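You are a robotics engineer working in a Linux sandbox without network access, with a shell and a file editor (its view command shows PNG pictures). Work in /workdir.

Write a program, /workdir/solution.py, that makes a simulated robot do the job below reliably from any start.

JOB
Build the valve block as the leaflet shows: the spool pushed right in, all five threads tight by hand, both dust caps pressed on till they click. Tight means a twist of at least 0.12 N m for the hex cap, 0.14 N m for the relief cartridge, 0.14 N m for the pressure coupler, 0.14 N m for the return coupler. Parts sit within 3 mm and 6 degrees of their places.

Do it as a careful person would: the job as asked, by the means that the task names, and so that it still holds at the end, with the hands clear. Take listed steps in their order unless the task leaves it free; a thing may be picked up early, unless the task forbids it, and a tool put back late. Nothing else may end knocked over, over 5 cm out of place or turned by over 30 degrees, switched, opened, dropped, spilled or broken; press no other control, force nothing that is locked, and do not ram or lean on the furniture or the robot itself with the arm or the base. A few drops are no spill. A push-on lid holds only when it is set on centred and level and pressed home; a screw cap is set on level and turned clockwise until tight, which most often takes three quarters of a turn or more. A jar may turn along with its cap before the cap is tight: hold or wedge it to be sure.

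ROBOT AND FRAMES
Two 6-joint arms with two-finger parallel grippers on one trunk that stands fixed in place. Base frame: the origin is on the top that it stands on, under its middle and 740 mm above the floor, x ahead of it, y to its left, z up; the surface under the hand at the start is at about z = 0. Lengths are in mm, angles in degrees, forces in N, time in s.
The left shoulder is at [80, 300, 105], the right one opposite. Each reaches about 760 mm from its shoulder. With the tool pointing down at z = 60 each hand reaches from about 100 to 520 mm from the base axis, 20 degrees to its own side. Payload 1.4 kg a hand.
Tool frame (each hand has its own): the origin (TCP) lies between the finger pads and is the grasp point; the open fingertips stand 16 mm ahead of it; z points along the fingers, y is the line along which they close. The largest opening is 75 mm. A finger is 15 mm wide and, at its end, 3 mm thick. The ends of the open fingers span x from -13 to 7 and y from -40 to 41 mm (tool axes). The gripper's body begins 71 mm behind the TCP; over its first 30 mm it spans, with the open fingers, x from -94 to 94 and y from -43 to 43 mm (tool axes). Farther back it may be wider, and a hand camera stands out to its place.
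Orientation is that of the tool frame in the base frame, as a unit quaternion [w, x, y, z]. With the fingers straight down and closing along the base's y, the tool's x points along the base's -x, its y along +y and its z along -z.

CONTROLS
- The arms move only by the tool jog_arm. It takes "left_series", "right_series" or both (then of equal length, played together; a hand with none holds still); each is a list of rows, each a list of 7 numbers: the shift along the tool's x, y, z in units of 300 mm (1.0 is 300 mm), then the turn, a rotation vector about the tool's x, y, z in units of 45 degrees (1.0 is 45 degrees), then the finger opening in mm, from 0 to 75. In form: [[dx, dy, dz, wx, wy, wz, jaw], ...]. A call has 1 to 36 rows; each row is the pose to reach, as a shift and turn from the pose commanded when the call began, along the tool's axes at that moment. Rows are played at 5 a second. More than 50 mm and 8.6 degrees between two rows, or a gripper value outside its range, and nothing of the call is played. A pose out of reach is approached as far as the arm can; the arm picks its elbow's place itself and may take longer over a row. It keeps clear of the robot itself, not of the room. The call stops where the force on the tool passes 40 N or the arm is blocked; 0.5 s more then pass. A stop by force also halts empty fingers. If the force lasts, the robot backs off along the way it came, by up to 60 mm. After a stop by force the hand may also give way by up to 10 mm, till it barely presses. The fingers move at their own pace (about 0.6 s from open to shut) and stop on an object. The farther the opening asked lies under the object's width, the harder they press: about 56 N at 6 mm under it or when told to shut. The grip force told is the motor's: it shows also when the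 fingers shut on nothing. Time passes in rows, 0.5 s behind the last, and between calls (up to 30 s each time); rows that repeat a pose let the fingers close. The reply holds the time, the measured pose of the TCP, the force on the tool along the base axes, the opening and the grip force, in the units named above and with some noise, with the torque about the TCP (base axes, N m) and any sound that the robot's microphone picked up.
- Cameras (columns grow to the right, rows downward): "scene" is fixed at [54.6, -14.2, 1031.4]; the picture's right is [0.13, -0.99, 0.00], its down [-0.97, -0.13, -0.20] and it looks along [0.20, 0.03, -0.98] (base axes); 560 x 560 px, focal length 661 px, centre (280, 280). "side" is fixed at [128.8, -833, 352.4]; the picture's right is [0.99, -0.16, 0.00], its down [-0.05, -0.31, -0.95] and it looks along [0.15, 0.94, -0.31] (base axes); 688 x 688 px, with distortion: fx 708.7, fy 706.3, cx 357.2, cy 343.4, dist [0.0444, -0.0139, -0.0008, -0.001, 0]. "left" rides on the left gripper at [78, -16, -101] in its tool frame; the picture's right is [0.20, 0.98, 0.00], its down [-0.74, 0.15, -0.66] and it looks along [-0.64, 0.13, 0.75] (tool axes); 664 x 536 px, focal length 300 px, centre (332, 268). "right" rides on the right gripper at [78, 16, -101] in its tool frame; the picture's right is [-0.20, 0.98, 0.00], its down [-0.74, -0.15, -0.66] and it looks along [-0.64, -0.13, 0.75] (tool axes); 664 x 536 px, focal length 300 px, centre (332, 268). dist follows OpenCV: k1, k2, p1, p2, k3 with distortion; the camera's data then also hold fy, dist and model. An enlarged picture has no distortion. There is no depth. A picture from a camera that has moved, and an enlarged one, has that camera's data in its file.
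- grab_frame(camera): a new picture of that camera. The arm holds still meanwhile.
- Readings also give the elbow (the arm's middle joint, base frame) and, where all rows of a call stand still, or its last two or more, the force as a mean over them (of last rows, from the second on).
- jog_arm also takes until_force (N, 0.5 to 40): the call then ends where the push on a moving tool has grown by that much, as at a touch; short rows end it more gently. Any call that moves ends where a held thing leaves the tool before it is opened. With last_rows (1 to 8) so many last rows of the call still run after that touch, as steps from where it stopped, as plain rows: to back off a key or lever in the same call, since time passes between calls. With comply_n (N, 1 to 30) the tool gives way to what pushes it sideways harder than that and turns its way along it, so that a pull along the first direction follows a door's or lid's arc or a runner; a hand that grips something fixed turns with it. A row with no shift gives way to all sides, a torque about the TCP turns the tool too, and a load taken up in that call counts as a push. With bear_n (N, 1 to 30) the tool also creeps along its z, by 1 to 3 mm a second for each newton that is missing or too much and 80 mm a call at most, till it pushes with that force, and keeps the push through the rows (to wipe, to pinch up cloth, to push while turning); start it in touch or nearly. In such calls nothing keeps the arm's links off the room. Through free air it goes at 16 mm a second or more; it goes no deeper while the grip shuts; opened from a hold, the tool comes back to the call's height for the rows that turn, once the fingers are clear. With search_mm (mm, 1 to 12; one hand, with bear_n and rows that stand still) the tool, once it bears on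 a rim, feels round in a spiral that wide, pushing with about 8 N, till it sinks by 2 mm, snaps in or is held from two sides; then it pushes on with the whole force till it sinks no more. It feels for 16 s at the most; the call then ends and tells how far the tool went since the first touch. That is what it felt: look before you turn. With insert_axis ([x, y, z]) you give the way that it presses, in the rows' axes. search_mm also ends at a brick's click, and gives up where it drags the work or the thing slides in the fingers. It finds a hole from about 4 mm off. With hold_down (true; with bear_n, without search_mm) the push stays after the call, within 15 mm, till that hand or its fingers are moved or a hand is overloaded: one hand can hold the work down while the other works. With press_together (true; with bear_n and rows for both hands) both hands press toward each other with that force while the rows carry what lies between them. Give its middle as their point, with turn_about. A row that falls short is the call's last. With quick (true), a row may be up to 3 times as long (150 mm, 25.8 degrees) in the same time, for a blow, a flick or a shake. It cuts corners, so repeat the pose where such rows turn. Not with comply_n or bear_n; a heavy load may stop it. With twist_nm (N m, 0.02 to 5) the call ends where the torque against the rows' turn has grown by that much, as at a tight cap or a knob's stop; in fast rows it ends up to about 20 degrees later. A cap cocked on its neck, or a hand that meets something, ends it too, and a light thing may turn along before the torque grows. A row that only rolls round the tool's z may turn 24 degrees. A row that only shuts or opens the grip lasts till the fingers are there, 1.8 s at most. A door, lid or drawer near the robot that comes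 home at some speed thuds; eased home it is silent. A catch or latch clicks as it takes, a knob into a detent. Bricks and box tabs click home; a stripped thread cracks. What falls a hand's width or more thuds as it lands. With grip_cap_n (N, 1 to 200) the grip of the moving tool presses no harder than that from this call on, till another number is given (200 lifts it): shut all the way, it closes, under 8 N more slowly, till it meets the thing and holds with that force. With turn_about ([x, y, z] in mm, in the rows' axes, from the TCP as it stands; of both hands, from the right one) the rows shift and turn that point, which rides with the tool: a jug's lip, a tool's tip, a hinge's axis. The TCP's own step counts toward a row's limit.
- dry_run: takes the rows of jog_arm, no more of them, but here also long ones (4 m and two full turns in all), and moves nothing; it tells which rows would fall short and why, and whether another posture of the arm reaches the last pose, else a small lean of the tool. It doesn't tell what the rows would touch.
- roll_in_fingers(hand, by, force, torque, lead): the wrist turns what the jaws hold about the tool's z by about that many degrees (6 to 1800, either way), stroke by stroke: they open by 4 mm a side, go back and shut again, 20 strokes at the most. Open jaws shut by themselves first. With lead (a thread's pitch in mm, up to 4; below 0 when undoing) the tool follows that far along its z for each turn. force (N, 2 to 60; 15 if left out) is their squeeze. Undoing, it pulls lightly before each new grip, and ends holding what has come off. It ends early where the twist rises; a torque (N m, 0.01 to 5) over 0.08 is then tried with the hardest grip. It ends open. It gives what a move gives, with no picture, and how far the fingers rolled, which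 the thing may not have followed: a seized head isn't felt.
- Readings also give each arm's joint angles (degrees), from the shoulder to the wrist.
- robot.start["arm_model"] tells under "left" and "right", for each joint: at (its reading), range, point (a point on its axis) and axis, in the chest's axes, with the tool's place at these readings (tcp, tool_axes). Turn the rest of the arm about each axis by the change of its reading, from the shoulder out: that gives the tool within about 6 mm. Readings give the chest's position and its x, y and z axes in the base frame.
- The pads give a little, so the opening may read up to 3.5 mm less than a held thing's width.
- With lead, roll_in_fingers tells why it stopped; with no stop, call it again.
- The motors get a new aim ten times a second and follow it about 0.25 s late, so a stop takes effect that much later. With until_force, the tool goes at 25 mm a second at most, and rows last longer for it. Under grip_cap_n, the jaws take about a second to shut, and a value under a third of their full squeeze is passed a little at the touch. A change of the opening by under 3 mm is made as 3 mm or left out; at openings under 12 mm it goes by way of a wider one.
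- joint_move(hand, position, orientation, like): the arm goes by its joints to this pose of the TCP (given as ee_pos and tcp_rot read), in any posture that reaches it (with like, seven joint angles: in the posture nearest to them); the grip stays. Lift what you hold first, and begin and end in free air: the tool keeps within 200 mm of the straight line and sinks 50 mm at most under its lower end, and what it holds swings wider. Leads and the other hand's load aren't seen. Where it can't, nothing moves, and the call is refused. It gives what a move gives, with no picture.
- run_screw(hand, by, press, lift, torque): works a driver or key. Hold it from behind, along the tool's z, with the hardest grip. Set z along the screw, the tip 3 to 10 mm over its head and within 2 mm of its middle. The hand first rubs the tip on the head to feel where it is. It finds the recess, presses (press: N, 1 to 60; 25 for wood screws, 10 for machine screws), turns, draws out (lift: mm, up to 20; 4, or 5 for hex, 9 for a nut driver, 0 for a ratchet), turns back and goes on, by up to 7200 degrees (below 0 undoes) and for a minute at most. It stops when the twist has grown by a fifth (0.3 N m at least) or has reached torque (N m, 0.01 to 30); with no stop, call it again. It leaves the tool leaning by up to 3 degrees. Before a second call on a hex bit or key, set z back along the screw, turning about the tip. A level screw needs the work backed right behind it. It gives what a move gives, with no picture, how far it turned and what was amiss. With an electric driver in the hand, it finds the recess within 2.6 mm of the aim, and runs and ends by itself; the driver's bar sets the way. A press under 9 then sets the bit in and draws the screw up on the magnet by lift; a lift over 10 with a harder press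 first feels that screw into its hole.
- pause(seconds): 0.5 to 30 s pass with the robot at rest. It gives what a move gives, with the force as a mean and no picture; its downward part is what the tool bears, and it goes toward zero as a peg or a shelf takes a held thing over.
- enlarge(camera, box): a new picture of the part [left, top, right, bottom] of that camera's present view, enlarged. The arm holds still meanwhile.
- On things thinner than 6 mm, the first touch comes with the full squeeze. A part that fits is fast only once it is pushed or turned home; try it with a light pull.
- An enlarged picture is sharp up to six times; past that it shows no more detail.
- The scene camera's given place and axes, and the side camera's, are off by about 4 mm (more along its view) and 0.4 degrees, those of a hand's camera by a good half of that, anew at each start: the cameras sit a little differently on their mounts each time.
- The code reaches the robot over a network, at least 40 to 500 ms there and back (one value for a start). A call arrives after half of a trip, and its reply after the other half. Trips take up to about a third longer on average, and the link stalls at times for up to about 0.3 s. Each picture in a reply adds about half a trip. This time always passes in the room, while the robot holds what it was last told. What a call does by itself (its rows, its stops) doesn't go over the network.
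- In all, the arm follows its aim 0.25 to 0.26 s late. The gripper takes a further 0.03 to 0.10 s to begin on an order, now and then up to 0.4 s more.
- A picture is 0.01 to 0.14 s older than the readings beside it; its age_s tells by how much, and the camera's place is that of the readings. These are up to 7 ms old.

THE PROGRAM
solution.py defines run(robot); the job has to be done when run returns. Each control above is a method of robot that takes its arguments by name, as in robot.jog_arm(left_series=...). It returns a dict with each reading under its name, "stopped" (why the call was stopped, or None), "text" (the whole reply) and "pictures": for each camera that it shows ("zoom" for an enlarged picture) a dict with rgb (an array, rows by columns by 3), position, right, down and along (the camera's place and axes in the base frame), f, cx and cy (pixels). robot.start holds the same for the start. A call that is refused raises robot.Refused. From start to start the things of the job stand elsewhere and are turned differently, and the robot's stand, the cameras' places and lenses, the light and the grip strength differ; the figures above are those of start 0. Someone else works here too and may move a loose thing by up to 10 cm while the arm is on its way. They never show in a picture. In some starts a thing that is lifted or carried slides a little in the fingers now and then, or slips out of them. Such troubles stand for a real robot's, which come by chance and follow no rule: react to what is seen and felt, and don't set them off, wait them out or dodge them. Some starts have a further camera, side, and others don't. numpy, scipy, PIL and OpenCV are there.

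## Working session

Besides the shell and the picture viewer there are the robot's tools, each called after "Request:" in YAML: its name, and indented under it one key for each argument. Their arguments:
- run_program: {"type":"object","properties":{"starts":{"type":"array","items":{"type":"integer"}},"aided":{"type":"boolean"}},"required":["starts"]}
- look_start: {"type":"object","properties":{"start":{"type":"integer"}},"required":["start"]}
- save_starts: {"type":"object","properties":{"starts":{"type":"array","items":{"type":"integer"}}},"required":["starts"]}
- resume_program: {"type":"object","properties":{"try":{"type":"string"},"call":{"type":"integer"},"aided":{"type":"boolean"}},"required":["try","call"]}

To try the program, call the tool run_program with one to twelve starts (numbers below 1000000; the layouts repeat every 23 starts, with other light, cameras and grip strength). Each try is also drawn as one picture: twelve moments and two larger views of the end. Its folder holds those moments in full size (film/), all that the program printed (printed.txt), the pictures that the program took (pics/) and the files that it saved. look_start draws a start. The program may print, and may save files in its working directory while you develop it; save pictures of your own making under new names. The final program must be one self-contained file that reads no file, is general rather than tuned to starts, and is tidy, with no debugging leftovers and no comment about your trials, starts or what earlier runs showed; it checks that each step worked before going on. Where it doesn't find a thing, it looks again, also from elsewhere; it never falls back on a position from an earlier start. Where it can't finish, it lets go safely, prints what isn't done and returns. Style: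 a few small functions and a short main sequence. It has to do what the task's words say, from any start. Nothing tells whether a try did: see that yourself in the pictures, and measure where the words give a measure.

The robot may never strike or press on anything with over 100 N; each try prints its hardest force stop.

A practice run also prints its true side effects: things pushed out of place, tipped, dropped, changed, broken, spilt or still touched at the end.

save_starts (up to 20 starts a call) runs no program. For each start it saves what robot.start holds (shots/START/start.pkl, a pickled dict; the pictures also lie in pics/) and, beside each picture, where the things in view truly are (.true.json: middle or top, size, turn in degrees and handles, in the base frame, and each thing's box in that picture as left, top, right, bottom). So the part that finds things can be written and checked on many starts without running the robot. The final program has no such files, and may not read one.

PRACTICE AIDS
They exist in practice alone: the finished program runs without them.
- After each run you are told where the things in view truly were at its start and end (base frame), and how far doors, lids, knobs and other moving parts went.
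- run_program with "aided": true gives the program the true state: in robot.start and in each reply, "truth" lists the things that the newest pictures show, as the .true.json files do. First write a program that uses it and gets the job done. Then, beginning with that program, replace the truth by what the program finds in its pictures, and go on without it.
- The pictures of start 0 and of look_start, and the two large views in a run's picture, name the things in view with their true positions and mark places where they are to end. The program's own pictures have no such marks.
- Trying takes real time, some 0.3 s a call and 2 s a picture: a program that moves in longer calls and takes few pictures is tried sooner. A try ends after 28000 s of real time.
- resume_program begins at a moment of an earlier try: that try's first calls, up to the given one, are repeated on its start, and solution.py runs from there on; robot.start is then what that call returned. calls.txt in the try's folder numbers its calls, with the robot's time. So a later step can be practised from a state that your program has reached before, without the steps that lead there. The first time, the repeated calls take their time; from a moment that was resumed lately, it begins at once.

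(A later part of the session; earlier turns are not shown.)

View /workdir/tmp/o.png

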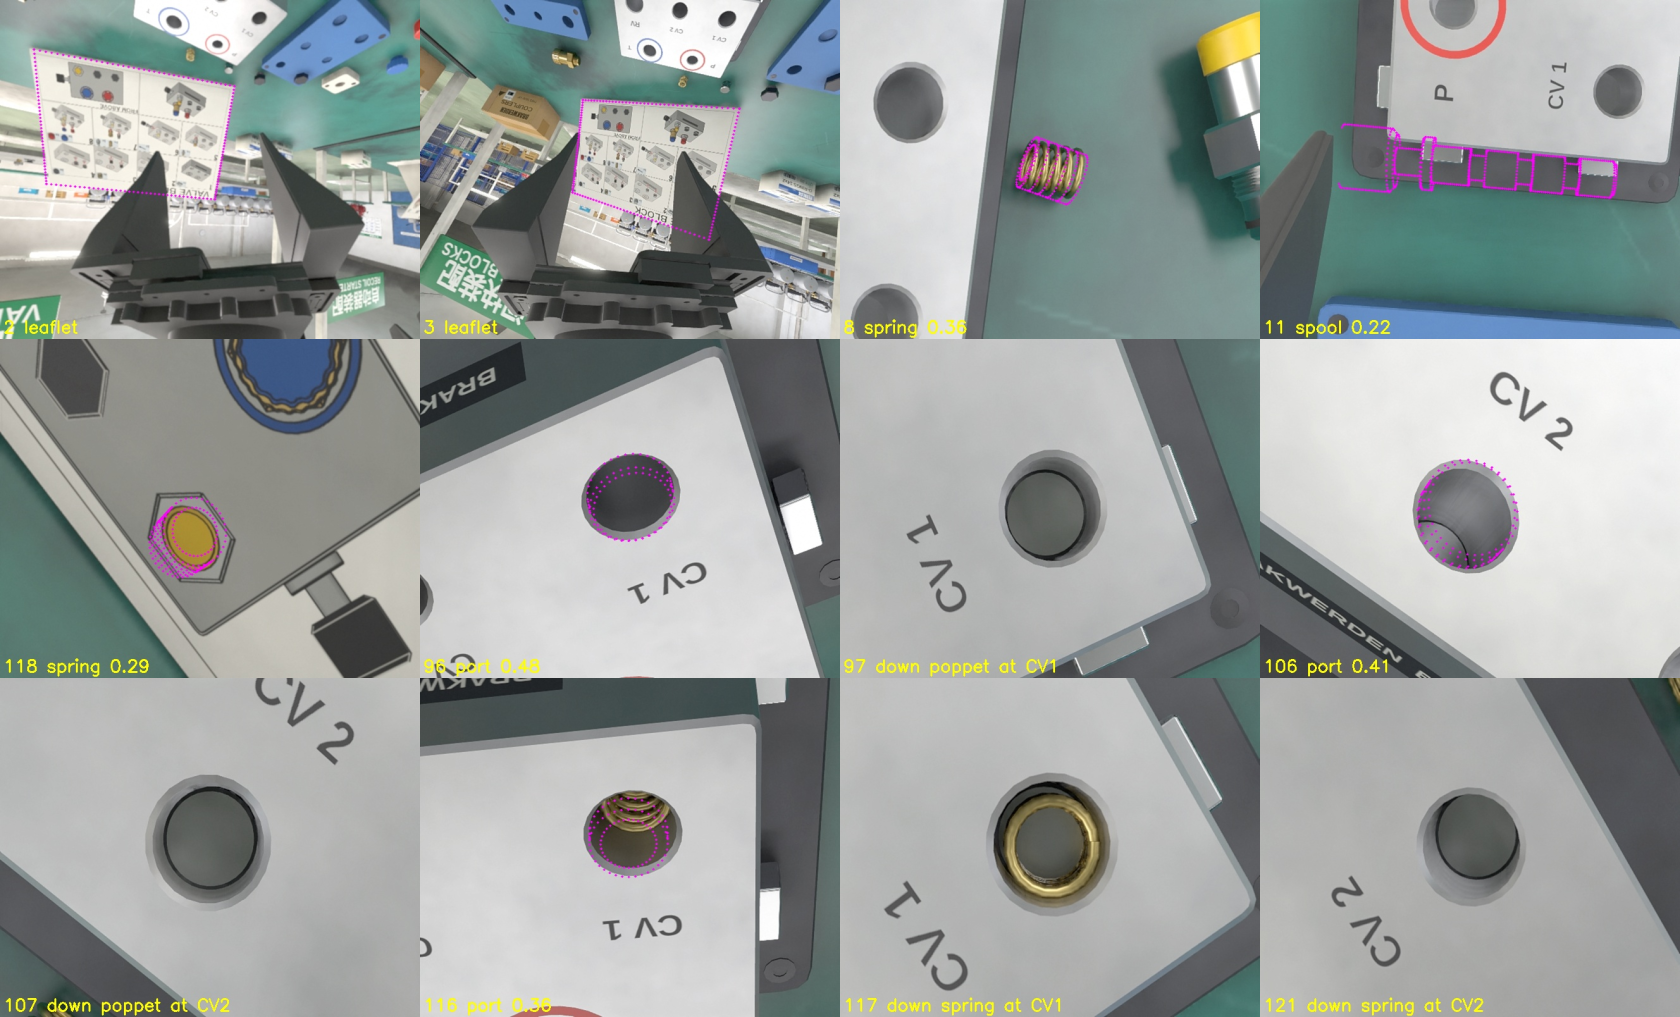

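```bash
cd /workdir && cat > solution.py <<'E'
import numpy as np
from scipy.spatial.transform import Rotation as R
def run(robot):
    def go(name,rots,shifts=None):
        rows=[[*(np.array(s)/300).tolist(),*(r.as_rotvec(degrees=True)/45).tolist(),75] for r,s in zip(rots,shifts or [(0,0,0)]*len(rots))]
        try: robot.jog_arm(left_series=rows);print(name,'ok');return True
        except robot.Refused as e: print(name,e)
    rz=lambda a:R.from_rotvec([0,0,a],degrees=True);rx=lambda a:R.from_rotvec([a,0,0],degrees=True)
    go('up',[rz(0)]*3,[(0,0,-30),(0,0,-60),(0,0,-90)])
    if go('both',[rx(8.4)],[(48,0,0)]): go('back',[rx(-8.4)],[(-48,0,0)])
    go('pre',[rz(-8*k) for k in range(1,10)])
    for a in (8.4,7.9,7,6):
        if go('perp %s'%a,[rz(8*k) for k in range(1,19)]+[rz(144)*rx(a)]): break
    go('flip',[rz(-8*k) for k in range(1,25)])
E
```

```text
(no output)
```

Request:
run_program:
  starts: [0]
  aided: true

```text
start 0: the program ran to its end; ended at 11 s after 6 calls; force stops 0; side effects: none; picture: runs/016_start0/film.png
truly, at the start (base frame, mm): poppet middle [389.0, 129.0, 9.0], turned -5.0 degrees; poppet spring middle [403.0, 54.0, 8.0], turned 37.0 degrees; poppet middle [198.0, -43.0, 9.0], turned -176.0 degrees; poppet spring middle [195.0, 34.0, 7.0], turned 87.0 degrees; control spool middle [225.0, -218.0, 23.0], turned 180.0 degrees; hex cap middle [325.0, 252.0, 18.0], turned -90.0 degrees; hex cap middle [380.0, 198.0, 10.0], turned 44.0 degrees; relief cartridge middle [140.0, 18.0, 13.0], turned 26.0 degrees; pressure coupler middle [280.0, -345.0, 12.0], turned 114.0 degrees; return coupler middle [409.0, -194.0, 14.0], turned -2.0 degrees; dust cap middle [174.0, 306.0, 9.0], turned 26.0 degrees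; dust cap middle [222.0, 357.0, 11.0], turned 74.0 degrees; valve block middle [275.0, 30.0, 34.0], turned -90.0 degrees; leaflet middle [597.0, 7.0, 133.0], turned -72.0 degrees; seal box middle [703.0, 445.0, 30.0], turned -100.0 degrees; carton middle [695.0, -480.0, 55.0], turned -89.0 degrees
truly, at the end (base frame, mm): poppet middle [389.0, 129.0, 9.0], turned -5.0 degrees; poppet spring middle [403.0, 54.0, 8.0], turned 37.0 degrees; poppet middle [198.0, -43.0, 9.0], turned -176.0 degrees; poppet spring middle [195.0, 34.0, 7.0], turned 87.0 degrees; control spool middle [225.0, -218.0, 23.0], turned 180.0 degrees; hex cap middle [325.0, 252.0, 18.0], turned -90.0 degrees; hex cap middle [380.0, 198.0, 10.0], turned 44.0 degrees; relief cartridge middle [140.0, 18.0, 13.0], turned 26.0 degrees; pressure coupler middle [280.0, -345.0, 12.0], turned 114.0 degrees; return coupler middle [409.0, -194.0, 14.0], turned -2.0 degrees; dust cap middle [174.0, 306.0, 9.0], turned 26.0 degrees; dust cap middle [222.0, 357.0, 11.0], turned 74.0 degrees; valve block middle [275.0, 30.0, 34.0], turned -90.0 degrees; leaflet middle [597.0, 7.0, 133.0], turned -72.0 degrees; carton middle [695.0, -480.0, 55.0], turned -89.0 degrees; seal box middle [703.0, 445.0, 30.0], turned -100.0 degrees
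up ok
both ok
back ok
pre ok
perp 8.4 ok
flip ok
```

```bash
cd /workdir; ls; wc -l src/*.py; cat build.py; cat src/a_geometry.py src/a_things.py src/b_picture.py src/c_kinematics.py
```

```text
__pycache__
blockfit.py
build.py
core.py
dev.py
exp.py
exp2.py
final.py
lib.py
pics
runs
shots
solution.py
src
src_old
start0
tmp
   91 src/a_geometry.py
   14 src/a_things.py
   70 src/b_picture.py
   75 src/c_kinematics.py
  196 src/d_arm.py
  124 src/e_shapes.py
  103 src/f_block.py
  142 src/g_parts.py
  236 src/h_bench.py
  107 src/i_plan.py
  299 src/j_job.py
   41 src/z_dev.py
 1498 total
import sys,glob
parts=sorted(glob.glob('/workdir/src/*.py'))
dev=''.join(open(p).read() for p in parts)
open('/workdir/core.py','w').write(dev)
final=''.join(l for p in parts if 'z_dev' not in p for l in open(p) if not l.rstrip().endswith('#dbg'))
open('/workdir/final.py','w').write(final)
if len(sys.argv)>1: open('/workdir/solution.py','w').write(final if sys.argv[1]=='final' else dev)
import collections
import contextlib
import functools
import itertools

import cv2
import numpy as np
from scipy.optimize import least_squares
from scipy.spatial import ConvexHull
from scipy.spatial.transform import Rotation

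X, Y, Z = np.eye(3)
RANDOM = np.random.default_rng(0)


class Setback(Exception):
    """A step did not work out and has to be looked at again."""


# ---------------------------------------------------------------- geometry (mm, degrees)

def pose(shift=(0, 0, 0), turn=(0, 0, 0)):
    """4x4 poses from shifts and rotation vectors; both may be stacks."""
    turn = np.radians(turn)
    angle = np.linalg.norm(turn, axis=-1)[..., None, None] / np.pi
    skew = np.cross(np.eye(3), turn[..., None, :])
    out = np.zeros(np.broadcast_shapes(np.shape(shift), turn.shape)[:-1] + (4, 4))
    out[..., :3, :3] = np.eye(3) + np.sinc(angle) * skew + np.sinc(angle / 2) ** 2 / 2 * skew @ skew
    out[..., :3, 3] = shift
    out[..., 3, 3] = 1
    return out


def spin(axis, angles):
    return pose(turn=np.multiply.outer(angles, axis))


def inv(a):
    return np.linalg.inv(a)


def twist(a):
    """Shift and rotation vector of a pose, or of each in a list."""
    return np.concatenate([a[..., :3, 3], Rotation.from_matrix(a[..., :3, :3]).as_rotvec(degrees=True)], -1)


def carry(a, points):
    """Points (n, 3) given in the frames a, in the frame that a is given in."""
    return points @ np.swapaxes(a[..., :3, :3], -1, -2) + a[..., None, :3, 3]


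def norm(v):
    return np.linalg.norm(v, axis=-1)


def unit(v):
    return v / (norm(v)[..., None] + 1e-9)


def between(a, b, n):
    """n poses on the straight way from a (left out) to b."""
    share = np.arange(1, n + 1)[:, None] / n
    out = pose(turn=share * twist(b @ inv(a))[3:]) @ a
    out[:, :3, 3] = a[:3, 3] + share * (b[:3, 3] - a[:3, 3])
    return out


def align(a, b):
    """The pose a, moved onto b's origin and swung the shortest way onto its z axis."""
    cross = np.cross(a[:3, 2], b[:3, 2])
    swing = unit(cross) * np.degrees(np.arctan2(norm(cross), a[:3, 2] @ b[:3, 2]))
    return pose(b[:3, 3], swing) @ pose(-a[:3, 3]) @ a


def solid(place, size, rounding=0.0):
    """A box about the frame's origin, with its upright edges rounded."""
    return inv(place), np.array(size) / 2, rounding


def distance(points, solids):
    """Signed distance from points (..., 3) to the nearest of the solids."""
    nearest = np.full(points.shape[:-1], 1e3)
    for to_local, half, rounding in solids:
        p = np.abs(points @ to_local[:3, :3].T + to_local[:3, 3]) - half
        x, y, z = p[..., 0] + rounding, p[..., 1] + rounding, p[..., 2]
        side = np.hypot(np.maximum(x, 0), np.maximum(y, 0)) + np.minimum(np.maximum(x, y), 0) - rounding
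        gap = np.hypot(np.maximum(side, 0), np.maximum(z, 0)) + np.minimum(np.maximum(side, z), 0)
        nearest = np.minimum(nearest, gap)
    return nearest


# ---------------------------------------------------------------- the block and its station

# The block's frame: on the bench under its middle, x toward the spool's bore, y toward the ports P and T.
BLOCK = np.array([150.0, 96.0, 60.0])
PORTS = {"CV1": (-52, -28, 8.8), "CV2": (-2, -28, 8.8), "RV": (50, -28, 10.8), "P": (-30, 29, 7.8), "T": (30, 29, 9.8)}
BORE = pose((75, 0, 38), Y * 90)  # the mouth of the spool's bore, z outward
RINGS = {"P": 15.75, "T": 17.75}  # radius of the red and of the blue ring
# The block, its nest, the racks and the spool's cradle: middle, size, and the level at which a part rests there.
FIXTURES = [((0, 0), BLOCK, 60), ((0, 0), (184, 130, 8), 8), ((0, 0), (166, 112, 19), 8), ((-195, 0), (106, 150, 18), 9),
            ((-305, 25), (48, 48, 16), 16), ((247, 50), (176, 56, 18), 18), ((234, -50), (83, 36, 22), 11)]
STORES = (0, 450), (1400, 220, 115), None  # the cartons at the back
LEAFLET, LEAN = np.array([420, 0, 292]), spin(X, -25)


# ---------------------------------------------------------------- pictures

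class Picture:
    """An image and the camera that took it."""

    def __init__(self, data, camera=None, screens=()):
        self.rgb, self.screens = data["rgb"].astype(np.float32), screens
        self.size = np.array(self.rgb.shape[1::-1])
        self.focal = np.array([data["f"], data.get("fy", data["f"])])
        self.centre = np.array([data["cx"], data["cy"]]) - 0.5
        self.camera = pose(data["position"]) if camera is None else camera
        if camera is None:
            self.camera[:3, :3] = Rotation.from_matrix(np.c_[data["right"], data["down"], data["along"]]).as_matrix()

    def project(self, points):
        local = (points - self.camera[:3, 3]) @ self.camera[:3, :3]
        return local[..., :2] / np.maximum(local[..., 2:], 1e-3) * self.focal + self.centre

    def shows(self, pixels, border=2):
        return ((pixels > border) & (pixels < self.size - 1 - border)).all(-1)

    def hides(self, points):
        """Which points lie behind one of the screens: convex bodies, given by their planes."""
        eye, hidden = self.camera[:3, 3], np.zeros(len(points), bool)
        for planes in self.screens:
            start, rate = planes[:, :3] @ eye + planes[:, 3] - 0.7, (points - eye) @ planes[:, :3].T
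            cross = -start / np.where(rate == 0, 1e-9, rate)
            hidden |= np.where(rate < 0, cross, 0).max(1) < np.where(rate >= 0, cross, 1).min(1)
        return hidden

    def box(self, point, width):
        """The part of this view that holds so many mm about a point."""
        depth = (point - self.camera[:3, 3]) @ self.camera[:3, 2]
        half = self.size / 2 * np.clip(width * self.focal[1] / max(depth, 1) / self.size[1], 1 / 6, 1)
        middle = np.clip(self.project(point), half, self.size - half)
        return np.clip(np.r_[middle - half, middle + half].round(), 0, np.tile(self.size, 2)).astype(int).tolist()


def sample(image, pixels):
    """Interpolates an image at pixels (..., 2)."""
    flat = np.clip(pixels, -1, 5000).reshape(-1, 2).astype(np.float32)
    rows = np.resize(flat, (len(flat) // 1024 + 1, 1024, 2))
    values = cv2.remap(image, rows, None, cv2.INTER_LINEAR, borderMode=cv2.BORDER_REPLICATE)
    return values.reshape(-1, *image.shape[2:])[:len(flat)].reshape(pixels.shape[:-1] + image.shape[2:])


def blur(image, sigma):
    return cv2.GaussianBlur(image, (0, 0), sigma)


def peak(profiles):
    """Place (between samples) and height of the highest point in each row; height 0 at the row's ends."""
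    best = profiles[:, 1:-1].argmax(1) + 1
    before, top, after = (profiles[np.arange(len(best)), best + k] for k in (-1, 0, 1))
    place = best + np.clip((before - after) / (before - 2 * top + after - 1e-6) / 2, -0.5, 0.5)
    return place, top * (top >= np.maximum(before, after))


def crosswise(picture, points, tangents):
    """Pixels of points on curves, and the unit normals of these curves in the picture."""
    pixels = picture.project(points)
    return pixels, unit(picture.project(points + 0.05 * tangents) - pixels)[..., ::-1] * [-1, 1]


def pull(picture, place, points, normals):
    """How many pixels points of a thing move along their normals for each twist of its frame."""
    moved = picture.project(carry(place @ pose(np.eye(6)[:, :3] * 0.01, np.eye(6)[:, 3:] * 0.01), points))
    return ((moved - picture.project(carry(place, points))) * normals).sum(-1).T / 0.01


# ---------------------------------------------------------------- the arm's build

JOINTS = [0, 1, 3, 4, 5, 6]  # places of the six joints among the seven readings
AXES = np.array([Z, Y, Y, Y, X, Z])
LINKS = np.array([[0, 0, 0], [20, 0, 104.8], [0, 0, 264.1], [-60.2, 0, 244.9], [0, 0, 74], [0, 0, 0]])
TOOL = pose((44, 0, 166.25))
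MASSES = [(1, 1.5, (0, 0, 132)), (2, 1.0, (-50, 0, 122)), (3, 0.5, (-30, 0, 50)), (5, 1.3, (0, 0, 55))]
FRICTION = np.array([0.25, 0.55, 0.5, 0.33, 0.33, 0.33])  # degrees by which a joint trails its aim
BACKLASH = np.array([0.17, 0, 0, 0, 0.07, 0.05])
STIFFNESS = np.array([1.4, 1.4, 1.4, 0.17, 0.17, 0.17])  # N m a degree
BODY_CORNERS = np.array(list(itertools.product((-100, 9), (-65, 65), (-200, -56))))
TIP = 16  # the fingertips' lead on the TCP


def chain(q):
    """Frames of the six links and the tool, on the arm's foot, for joint angles (..., 6)."""
    steps = pose(LINKS, AXES * q[..., None])
    frames = list(itertools.accumulate(np.moveaxis(steps, -3, 0), np.matmul))
    return np.stack(frames + [frames[-1] @ TOOL], -3)


def unchain(tool):
    """Joint angles that put the tool at these poses; NaN where it is out of reach."""
    wrist = (tool @ inv(TOOL))[..., :3, 3]
    yaw = np.arctan2(wrist[..., 1], wrist[..., 0])
    r = spin(Z, -np.degrees(yaw)) @ tool
    pitch = np.arctan2(r[..., 0, 2], r[..., 2, 2]) % (2 * np.pi)
    out = norm(wrist[..., :2]) - LINKS[1, 0] - LINKS[4, 2] * np.sin(pitch)
    up = wrist[..., 2] - LINKS[1, 2] - LINKS[4, 2] * np.cos(pitch)
    upper, fore = norm(LINKS[2:4])
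    cosine = (out ** 2 + up ** 2 - upper ** 2 - fore ** 2) / (2 * upper * fore)
    bend = np.arccos(np.where(np.abs(cosine) < 0.995, cosine, np.nan))
    shoulder = np.arctan2(out, up) - np.arctan2(fore * np.sin(bend), upper + fore * np.cos(bend))
    elbow = bend - np.arctan2(LINKS[3, 0], LINKS[3, 2])
    sway, roll = -np.arcsin(np.clip(r[..., 1, 2], -1, 1)), np.arctan2(r[..., 1, 0], r[..., 1, 1])
    return np.degrees(np.stack([yaw, shoulder, elbow, pitch - shoulder - elbow, sway, roll], -1))


def leverage(frames, point):
    """Axes of the joints, and how far a point on the tool moves for a radian of each."""
    axes = (frames[..., :6, :3, :3] @ AXES[..., None])[..., 0]
    return axes, np.cross(axes, point[..., None, :] - frames[..., :6, :3, 3])


def own_weight(q):
    """Torque of the arm's weight on each joint, N m."""
    frames, torque = chain(q), 0
    for link, mass, middle in MASSES:
        moves = leverage(frames, carry(frames[..., link, :, :], np.array([middle]))[..., 0, :])[1]
        torque = torque - 0.00981 * mass * moves[..., 2] * (np.arange(6) <= link)
    return torque


def finger_outline(opening):
    """Points on the surface of both fingers, in the tool's frame."""
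    # per station along the finger: z, heel's x, thickness
    stations = [(16, -6, 2), (12, -9, 4), (6, -14, 5), (0, -19, 6.5), (-8, -26, 8), (-18, -38, 11),
                (-30, -56, 15), (-42, -74, 19), (-55, -98, 22)]
    points = [(x, side * (opening / 2 + y), z) for z, heel, thick in stations for side in (-1, 1)
              for x, y in ((6.5, 0), (6.5, thick), (heel / 2 + 3, thick), (heel, 0), (heel, thick * 0.6))]
    return np.array(points)


def body_balls(side):
    """Balls (link, middle, radius) that cover the arm behind the fingers; link 6 is the tool."""
    balls = [(6, (x, y, -73), 17) for x in (-88, -60, -30, -2) for y in (-40, -14, 14, 40)]
    balls += [(6, (-44, 0, z), 33) for z in (-105, -135, -165)]
    balls += [(6, (88, side * 18, -112), 18), (6, (50, side * 12, -118), 9), (6, (15, side * 7, -121), 9)]
    balls += [(3, (-70, 0, 72), 42), (3, (-40, 0, 72), 38), (3, (0, 0, 35), 38)]
    balls += [(2, (-60, 0, z), 38) for z in (245, 195, 145, 95, 45)]
    balls += [(1, (0, 0, z), 42) for z in (264, 210, 160, 110, 60)]
    balls += [(0, (20, 0, 105), 42), (0, (0, 0, 65), 42), (0, (0, 0, 25), 44)]
    return [np.array(column) for column in zip(*balls)]
```

```bash
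cd /workdir; cat src/d_arm.py src/e_shapes.py
```

```text
# ---------------------------------------------------------------- one arm

# What a calibration finds: joint offsets, sag per N m, the foot's pose and the camera's seat.
ERROR_MEAN = np.r_[np.zeros(6), 0, 0.04, 0.08, 0.2, 0.6, 0, 0, 0, 0, 0, -0.4, 0, np.zeros(6)]
ERROR_SPREAD = np.r_[[2.5] * 6, 1e-3, 0.03, 0.08, 0.2, 0.5, 1e-3, 20, 20, 20, 0.6, 0.6, 1e-3, [2.5] * 3, [0.25] * 3]


class Arm:
    """Moves one arm by its calibrated model, and keeps track of what it was last told."""

    def __init__(self, robot, name):
        self.robot, self.name = robot, name
        self.side = 1 if name == "right" else -1
        self.signs = np.array([self.side, 1, 1, 1, self.side, self.side])
        model = robot.start["arm_model"][name]
        self.foot = pose(model["point"][0] * (X + Y))
        self.limits = np.sort([self.angles(ends) for ends in np.transpose(model["range"])], 0)
        self.balls = body_balls(self.side)
        self.prior = np.array([ERROR_MEAN, ERROR_SPREAD])
        self.errors, self.fix, self.sightings = ERROR_MEAN, np.eye(4), []
        self.part, self.hold = None, None  # what it holds, and that part's pose in the tool's frame
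        self.opening, self.joints, self.clicked = 75.0, self.angles(model["at"]), False
        self.read(robot.start)
        self.mount = inv(self.read_pose(self.q)) @ Picture(robot.start["pictures"][name]).camera
        self.resync()

    def angles(self, readings):
        return (np.array(readings)[JOINTS] - [0, 0, 0, 0, 90, 0]) * self.signs

    def read_pose(self, q):
        return self.foot @ chain(q)[..., 6, :, :]

    def read(self, reply):
        """Takes in a reply; the TCP's place sharpens the coarser joint readings."""
        self.reply = reply
        q = self.angles(reply[self.name + "_joint angles"])
        frames = self.foot @ chain(q)
        moves = np.radians(leverage(frames, frames[6, :3, 3])[1])
        miss = reply[self.name + "_ee_pos"] - frames[6, :3, 3]
        self.q = q + moves @ np.linalg.solve(moves.T @ moves + 8 * np.eye(3), miss)
        self.joints = np.clip(self.joints, self.q - BACKLASH, self.q + BACKLASH)
        self.width = reply[self.name + "_opening"]
        self.clicked |= any("heard" in line and "snap" in line for line in reply["text"].splitlines())

    def resync(self):
        """Tells the arm to stay where it is, so that its aim is known again."""
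        self.aim, self.strained = np.clip(self.q, self.limits[0] + 1, self.limits[1] - 1), np.zeros(6)
        tool = self.read_pose(self.aim)
        x, y, z, w = Rotation.from_matrix(tool[:3, :3]).as_quat().tolist()
        self.read(self.robot.joint_move(hand=self.name, position=tool[:3, 3].tolist(), orientation=[w, x, y, z],
                                        like=self.reply[self.name + "_joint angles"]))

    def frames(self, q, errors=None):
        """Where the links truly are at these readings."""
        errors = self.errors if errors is None else errors
        foot = self.foot @ pose(errors[12:15], errors[15:18])
        return foot @ chain(q + errors[:6] + errors[6:12] * own_weight(q))

    def ball_middles(self, frames):
        links, middles, _ = self.balls
        return carry(frames[..., links, :, :], middles[:, None])[..., 0, :]

    def screens(self):
        """The fingers and the gripper's body, as they stand in the camera's way."""
        fingers = finger_outline(self.width + 1)
        bodies = fingers[fingers[:, 1] > 0], fingers[fingers[:, 1] < 0], BODY_CORNERS
        return [ConvexHull(carry(self.tool(), corners)).equations for corners in bodies]

    def seat(self, errors=None):
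        """The camera's pose in the tool's frame."""
        errors = self.errors if errors is None else errors
        return pose(errors[18:21], errors[21:24]) @ self.mount

    def tool(self):
        return self.fix @ self.frames(self.joints)[6]

    def holds(self):
        """Whether the fingers stand as far apart as they do on its part."""
        return self.part is not None and -4 < self.width - self.part.shape.girth < 6

    def load(self):
        """Points on the part that it holds, in the tool's frame."""
        return carry(self.hold, self.part.shape.hull[::3]) if self.part else np.zeros((0, 3))

    def solve(self, tools):
        """Readings at which the tool truly has these poses."""
        foot = self.fix @ self.foot @ pose(self.errors[12:15], self.errors[15:18])
        q = unchain(inv(foot) @ tools) - self.errors[:6]
        return q - self.errors[6:12] * own_weight(q)

    def learn(self, block, seen, info):
        """Refits the model to one more picture, in which the block at its known place seemed to be at seen."""
        top = pose(BLOCK * Z)
        doubt = inv(info + 1e-3 * np.eye(6)) + np.diag([0.35] * 3 + [0.12] * 3) ** 2
        self.sightings.append((self.joints, inv(seen @ top) @ self.tool() @ self.seat(), np.linalg.cholesky(inv(doubt)).T))
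        q, cameras, weights = map(np.array, zip(*self.sightings))

        def misses(errors):
            off = twist(cameras @ inv(self.frames(q, errors)[:, 6] @ self.seat(errors)) @ block @ top)
            off = (weights @ off[..., None]).ravel()
            return np.r_[off / (1 + (off / 3) ** 2) ** 0.25, (errors - self.prior[0]) / self.prior[1]]

        self.errors = least_squares(misses, self.errors, x_scale=self.prior[1], max_nfev=12).x
        self.fix = np.eye(4)

    def leeway(self, q):
        """Degrees to the nearest joint stop; negative out of reach."""
        return np.nan_to_num(np.minimum(q - self.limits[0], self.limits[1] - q).min(-1), nan=-99)

    def send(self, aims, opening=None, **options):
        """Plays joint aims, one a row. Tells whether twist_nm ended them; any other stop is a setback."""
        self.opening = self.opening if opening is None else float(np.clip(opening, 0, 75))
        ends = np.vstack([self.aim, aims])
        steps = twist(inv(self.read_pose(ends[:-1])) @ self.read_pose(ends[1:]))
        splits = np.maximum(norm(steps[:, :3]) / 45, norm(steps[:, 3:]) / 8).astype(int) + 1
        aims = np.vstack([np.linspace(a, b, n + 1)[1:] for a, b, n in zip(ends, aims, splits)])
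        for first in range(0, len(aims), 36):
            part = aims[first:first + 36]
            steps = inv(self.read_pose(self.aim)) @ self.read_pose(part)
            rows = [[*row, self.opening] for row in (twist(steps) / ([300] * 3 + [45] * 3)).tolist()]
            self.read(self.robot.jog_arm(**{self.name + "_series": rows}, **options))
            self.aim, stop = part[-1], self.reply["stopped"]
            if stop or "heard" in self.reply["text"]: log("    stop:", stop, [l for l in self.reply["text"].splitlines() if "heard" in l]) #dbg
            if stop:
                self.resync()
                if "twist_nm" in options:
                    return True
                raise Setback(f"the {self.name} arm was stopped: {stop}")
        return False

    def follow(self, path, opening=None, push=np.zeros(3), **options):
        """Goes through these postures, aiming ahead of each joint by its friction.

        A push (N) at the TCP, or a load, takes a further lead, as the joints are springs."""
        push = push + (self.part.shape.weight * Z if self.part else 0)
        aims, last, lead = [], self.joints, self.aim - self.strained - self.joints
        for q in path:
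            lead = np.clip(lead + 4 * (q - last), -FRICTION - BACKLASH, FRICTION + BACKLASH)
            aims.append(q + lead)
            last = q
        frames = self.frames(np.array(path))
        strained = leverage(frames, frames[:, 6, :3, 3])[1] @ push / 1000 / STIFFNESS
        share = np.minimum(np.arange(1, len(path) + 1) / min(len(path), 3), 1)[:, None]
        aims, self.strained = aims + share * strained + (1 - share) * self.strained, strained[-1]
        return self.send(aims, opening, **options)

    def glide(self, tool, step=20.0, opening=None):
        """Moves the tool in a straight line, by so many mm a row."""
        now = self.tool()
        way = twist(inv(now) @ tool)
        path = self.solve(between(now, tool, int(max(norm(way[:3]) / step, norm(way[3:]) / 6)) + 1))
        if self.leeway(path).min() < -1:
            raise Setback(f"the {self.name} arm can't follow that line")
        self.follow(path, opening)

    def rise(self, height=35.0):
        """Goes straight up, by that much or as far as it can."""
        path = self.solve(pose(np.arange(1, height // 5 + 1)[:, None] * 5 * Z) @ self.tool())
        self.follow([self.joints, *path[np.minimum.accumulate(self.leeway(path)) > 0]])

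    def settle(self, tool, within=0.5, point=np.zeros(3), weights=(1, 1, 0.5)):
        """Creeps up on a pose till a point on the tool is that near to its place."""
        goal = self.solve(tool)
        for _ in range(8):
            now = self.tool()
            if norm((carry(tool, point[None]) - carry(now, point[None]))[0] * weights) < within:
                return
            axes, moves = leverage(self.frames(self.joints), carry(now, point[None])[0])
            miss, lead = goal - self.joints, self.aim - self.q
            share = np.r_[(carry(tool, point[None]) - carry(now, point[None]))[0], 0]
            wrist = np.where(np.abs(miss[3:]) > 0.25, miss[3:], 0)
            arm = np.linalg.lstsq(np.radians(moves[:3].T), share[:3] - np.radians(wrist @ moves[3:]), rcond=1e-2)[0]
            miss = np.r_[arm, wrist]
            way = np.sign(miss)
            taut = np.maximum(way * lead, 0.8 * FRICTION) + BACKLASH - way * (self.q - self.joints)
            self.send([np.where(np.abs(miss) > 0.035, self.q + miss + way * taut, self.aim)])

    def grip(self, opening, force=200):
        self.send([self.aim], opening, grip_cap_n=force)

    def let_go(self, opening):
        """Eases off, then opens the fingers."""
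        self.follow([self.joints])
        self.part = None
        self.grip(opening)

    def look(self, point=None, width=None):
        """A picture from the hand; with a point, so many mm about it, enlarged."""
        camera = self.tool() @ self.seat()
        if point is None:
            return Picture(self.robot.grab_frame(camera=self.name)["pictures"][self.name], camera, self.screens())
        whole = Picture(self.robot.start["pictures"][self.name], camera)
        reply = self.robot.enlarge(camera=self.name, box=whole.box(point, width))
        return Picture(reply["pictures"]["zoom"], camera, self.screens())


# ---------------------------------------------------------------- the parts' shapes

STEEL, BLACK, BRASS, YELLOW, RED, BLUE = range(6)
ROUND, HEX = 0, 1


class Shape:
    """A turned part, standing on its frame's origin as it does in the block."""

    def __init__(self, name, rests, waist, *sections):
        """rests: the tilts at which it can lie. waist: how low the fingertips come on it.

        Sections, from the foot up: length, radius (to the flats), finish, form, bevels below and above."""
        self.name, self.rests, self.waist, rows, z = name, rests, waist, [], 0
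        for length, radius, finish, form, below, above in sections:
            ends = (z + 1e-3, radius - below), (z + below + 2e-3, radius), (z + length - above - 1e-3, radius)
            rows += [(*end, finish, form) for end in ends + ((z + length, radius - above),)]
            z += length
        self.z, self.r, self.finish, self.form = np.array(rows).T
        self.length, self.widest = z, (self.r * (1 + 0.155 * self.form)).max()
        self.girth, self.flats = 2 * self.radius(waist + 5, 30), np.interp(waist + 5, self.z, self.form) > 0.5
        self.weight = 1.9e-4 * np.diff(self.z) @ self.r[1:] ** 2 if self.finish.max() < RED else 0
        self.hull = self.surface(self.z[:, None], np.arange(0, 360, 30)).reshape(-1, 3)
        self.hull = self.hull[ConvexHull(self.hull).vertices]

    def middle(self, place):
        return place[..., :3, 3] + place[..., :3, 2] * self.length / 2

    def radius(self, z, angle, flats=None):
        """Flats face the frame's y axis."""
        corner = 1 / np.cos(np.radians(angle % 60 - 30)) - 1
        return (np.interp(z, self.z, self.r, -1, -1) if flats is None else flats) * (1 + np.interp(z, self.z, self.form) * corner)

    def surface(self, z, angle, flats=None):
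        r = self.radius(z, angle, flats)
        return np.stack([r * np.cos(np.radians(angle)), r * np.sin(np.radians(angle)), z + 0 * r], -1)

    def in_sight(self, points, eye):
        """Which of its points the part doesn't hide itself."""
        rays = points[:, None] + np.geomspace(0.7, 50, 22)[:, None] * unit(eye - points)[:, None]
        angles = np.degrees(np.arctan2(rays[..., 1], rays[..., 0]))
        return (norm(rays[..., :2]) > self.radius(rays[..., 2], angles) - 0.05).all(1)

    def edges(self, eye):
        """Points and tangents of the rims and outlines that show from there."""
        rims = self.z[np.r_[True, np.hypot(np.diff(self.z), np.diff(self.r)) > 0.3]][:, None]
        angles = np.arange(5, 360, 10)
        points = [self.surface(rims, angles)]
        tangents = [self.surface(rims, angles + 5) - self.surface(rims, angles - 5)]
        z = np.arange(0.6, self.length, 0.8)
        z = z[np.abs(z[:, None] - self.z).min(1) > 0.25]
        hexagon = np.interp(z, self.z, self.form) > 0.5
        touch = np.arccos(np.minimum(self.radius(z[~hexagon], 30) / (norm(eye[:2]) + 1e-6), 1))[:, None] * [-1, 1]
        for heights, angles in (z[~hexagon], np.degrees(np.arctan2(eye[1], eye[0]) + touch)), (z[hexagon], np.arange(6) * 60):
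            points.append(self.surface(heights[:, None], angles))
            tangents.append(8 * (self.surface(heights[:, None] + 0.1, angles) - points[-1]))
        points, tangents = (np.vstack([v.reshape(-1, 3) for v in lists]) for lists in (points, tangents))
        shown = self.in_sight(points, eye)
        return points[shown], tangents[shown]

    @functools.cache
    def aspect(self, *sight):
        """How it looks from afar: edges and their tangents, its skin and the finishes there, and points just outside."""
        view = np.linalg.svd([sight])[2][::-1].T
        points, tangents = self.edges(250 * unit(np.array(sight)) + self.length / 2 * Z)
        apart = np.unique((points @ view[:, :2] / 1.2).round() @ (1000, 1), return_index=True)[1]
        z, r = np.r_[0, self.z, self.length], np.r_[0, self.r, 0]
        way = np.r_[0, np.hypot(np.diff(z), np.diff(r)).cumsum()]
        z, r = (np.interp(np.arange(0.5, way[-1]), way, v)[:, None] for v in (z.clip(self.z[0]), r))
        skin = self.surface(z, np.arange(0, 360, 6), r).reshape(-1, 3)
        skin = skin[np.argsort(-skin @ sight)]
        cells = (skin @ view[:, :2] / 1.6).round().astype(int) + 80
        skin = skin[np.unique(cells @ (1000, 1), return_index=True)[1]]
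        mask = np.zeros((160, 160), np.uint8)
        mask[tuple(cells.T)] = 1
        around = (np.argwhere(cv2.dilate(mask, None) > mask) - 80) * 1.6
        around = np.insert(around, 2, (skin @ view[:, 2]).mean(), 1) @ view.T
        return points[apart], tangents[apart], skin, self.finish[np.searchsorted(self.z, skin[:, 2] - 1e-4)].astype(int), around

    def resting(self, tilt, yaw):
        """Its pose on the plane z = 0, with its middle over the origin."""
        place = spin(Z, yaw) @ spin(X, tilt) @ pose(-self.length / 2 * Z)
        return pose(-carry(place, self.hull)[:, 2].min() * Z) @ place


POPPET = Shape("poppet", (0, 90, 180), 8, (5.8, 7.55, STEEL, ROUND, 3.4, 0), (1, 7.55, BLACK, ROUND, 0, 0),
               (6, 7.55, STEEL, ROUND, 0, 0), (1, 7.55, BLACK, ROUND, 0, 0), (4.2, 7.55, STEEL, ROUND, 0, 0.6))
SPRING = Shape("spring", (0, 90, 30), 6, (0.01, 5, BRASS, ROUND, 0, 0), *[(3, 7, BRASS, ROUND, 0, 0)] * 5,
               (0.01, 5, BRASS, ROUND, 0, 0))
HEX_CAP = Shape("hex cap", (0, 64, 180), 11, (9, 7.4, BLACK, ROUND, 1, 0), (10, 11, BLACK, HEX, 1, 1))
CARTRIDGE = Shape("relief cartridge", (90,), 43, (4, 8.4, STEEL, ROUND, 1, 0), (2.2, 8.9, BLACK, ROUND, 0, 0),
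                  (5.8, 8.4, STEEL, ROUND, 0, 0), (8, 9.3, STEEL, ROUND, 0, 0), (14, 13, STEEL, HEX, 1, 0.7),
                  (14, 9, STEEL, ROUND, 0, 0), (10, 9.5, YELLOW, ROUND, 0, 1.5))
PRESSURE = Shape("pressure coupler", (90,), 31.5, (10, 6.4, STEEL, ROUND, 1, 0), (12, 12, STEEL, HEX, 1, 1),
                 (7, 11, STEEL, ROUND, 0, 1), (6, 8, STEEL, ROUND, 0, 0), (2.5, 8, BLACK, ROUND, 0, 0),
                 (6.5, 8, STEEL, ROUND, 0, 1.5))
RETURN = Shape("return coupler", (90,), 40, (10, 8.4, BRASS, ROUND, 1, 0), (12, 13.5, BRASS, HEX, 1.2, 0.6),
               (17, 12, BRASS, ROUND, 0, 0), (15, 14.4, BRASS, ROUND, 0.6, 0.6), (0.01, 9, BRASS, ROUND, 0, 0))
SPOOL = Shape("spool", (90,), 87, (14, 7, STEEL, ROUND, 1, 0), *[(6, 4.7, STEEL, ROUND, 0, 0), (12, 7, STEEL, ROUND, 0, 0)] * 2,
              (6, 4.7, STEEL, ROUND, 0, 0), (14, 7, STEEL, ROUND, 0, 0), (4, 10, STEEL, ROUND, 0, 0.5),
              (10, 5, STEEL, ROUND, 0, 0), (22, 12, BLACK, ROUND, 2, 2))
RED_CAP = Shape("red dust cap", (0, 90, 180), 7, (0.01, 8.5, RED, ROUND, 0, 0), (18, 11.9, RED, ROUND, 0, 1))
BLUE_CAP = Shape("blue dust cap", (0, 61, 180), 12, (10, 7.5, BLUE, ROUND, 1, 0), (12, 12.9, BLUE, ROUND, 0, 1))
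SHAPES = POPPET, SPRING, HEX_CAP, CARTRIDGE, PRESSURE, RETURN, SPOOL, RED_CAP, BLUE_CAP


class Part:
    """A part as it was last seen, and how surely it was known."""

    def __init__(self, shape, place, score):
        self.shape, self.place, self.score, self.fitted = shape, place, score, False

    def middle(self):
        return self.shape.middle(self.place)

    def solid(self):
        radius, length = self.shape.widest, self.shape.length
        return solid(self.place @ pose(length / 2 * Z), (2 * radius, 2 * radius, length), radius)

    def overlaps(self, other):
        """Whether, seen from above, the middle of one lies on the other."""
        return any(distance(a.middle() * (X + Y) + b.middle() * Z, [b.solid()]) < 4 for a, b in ((self, other), (other, self)))
```

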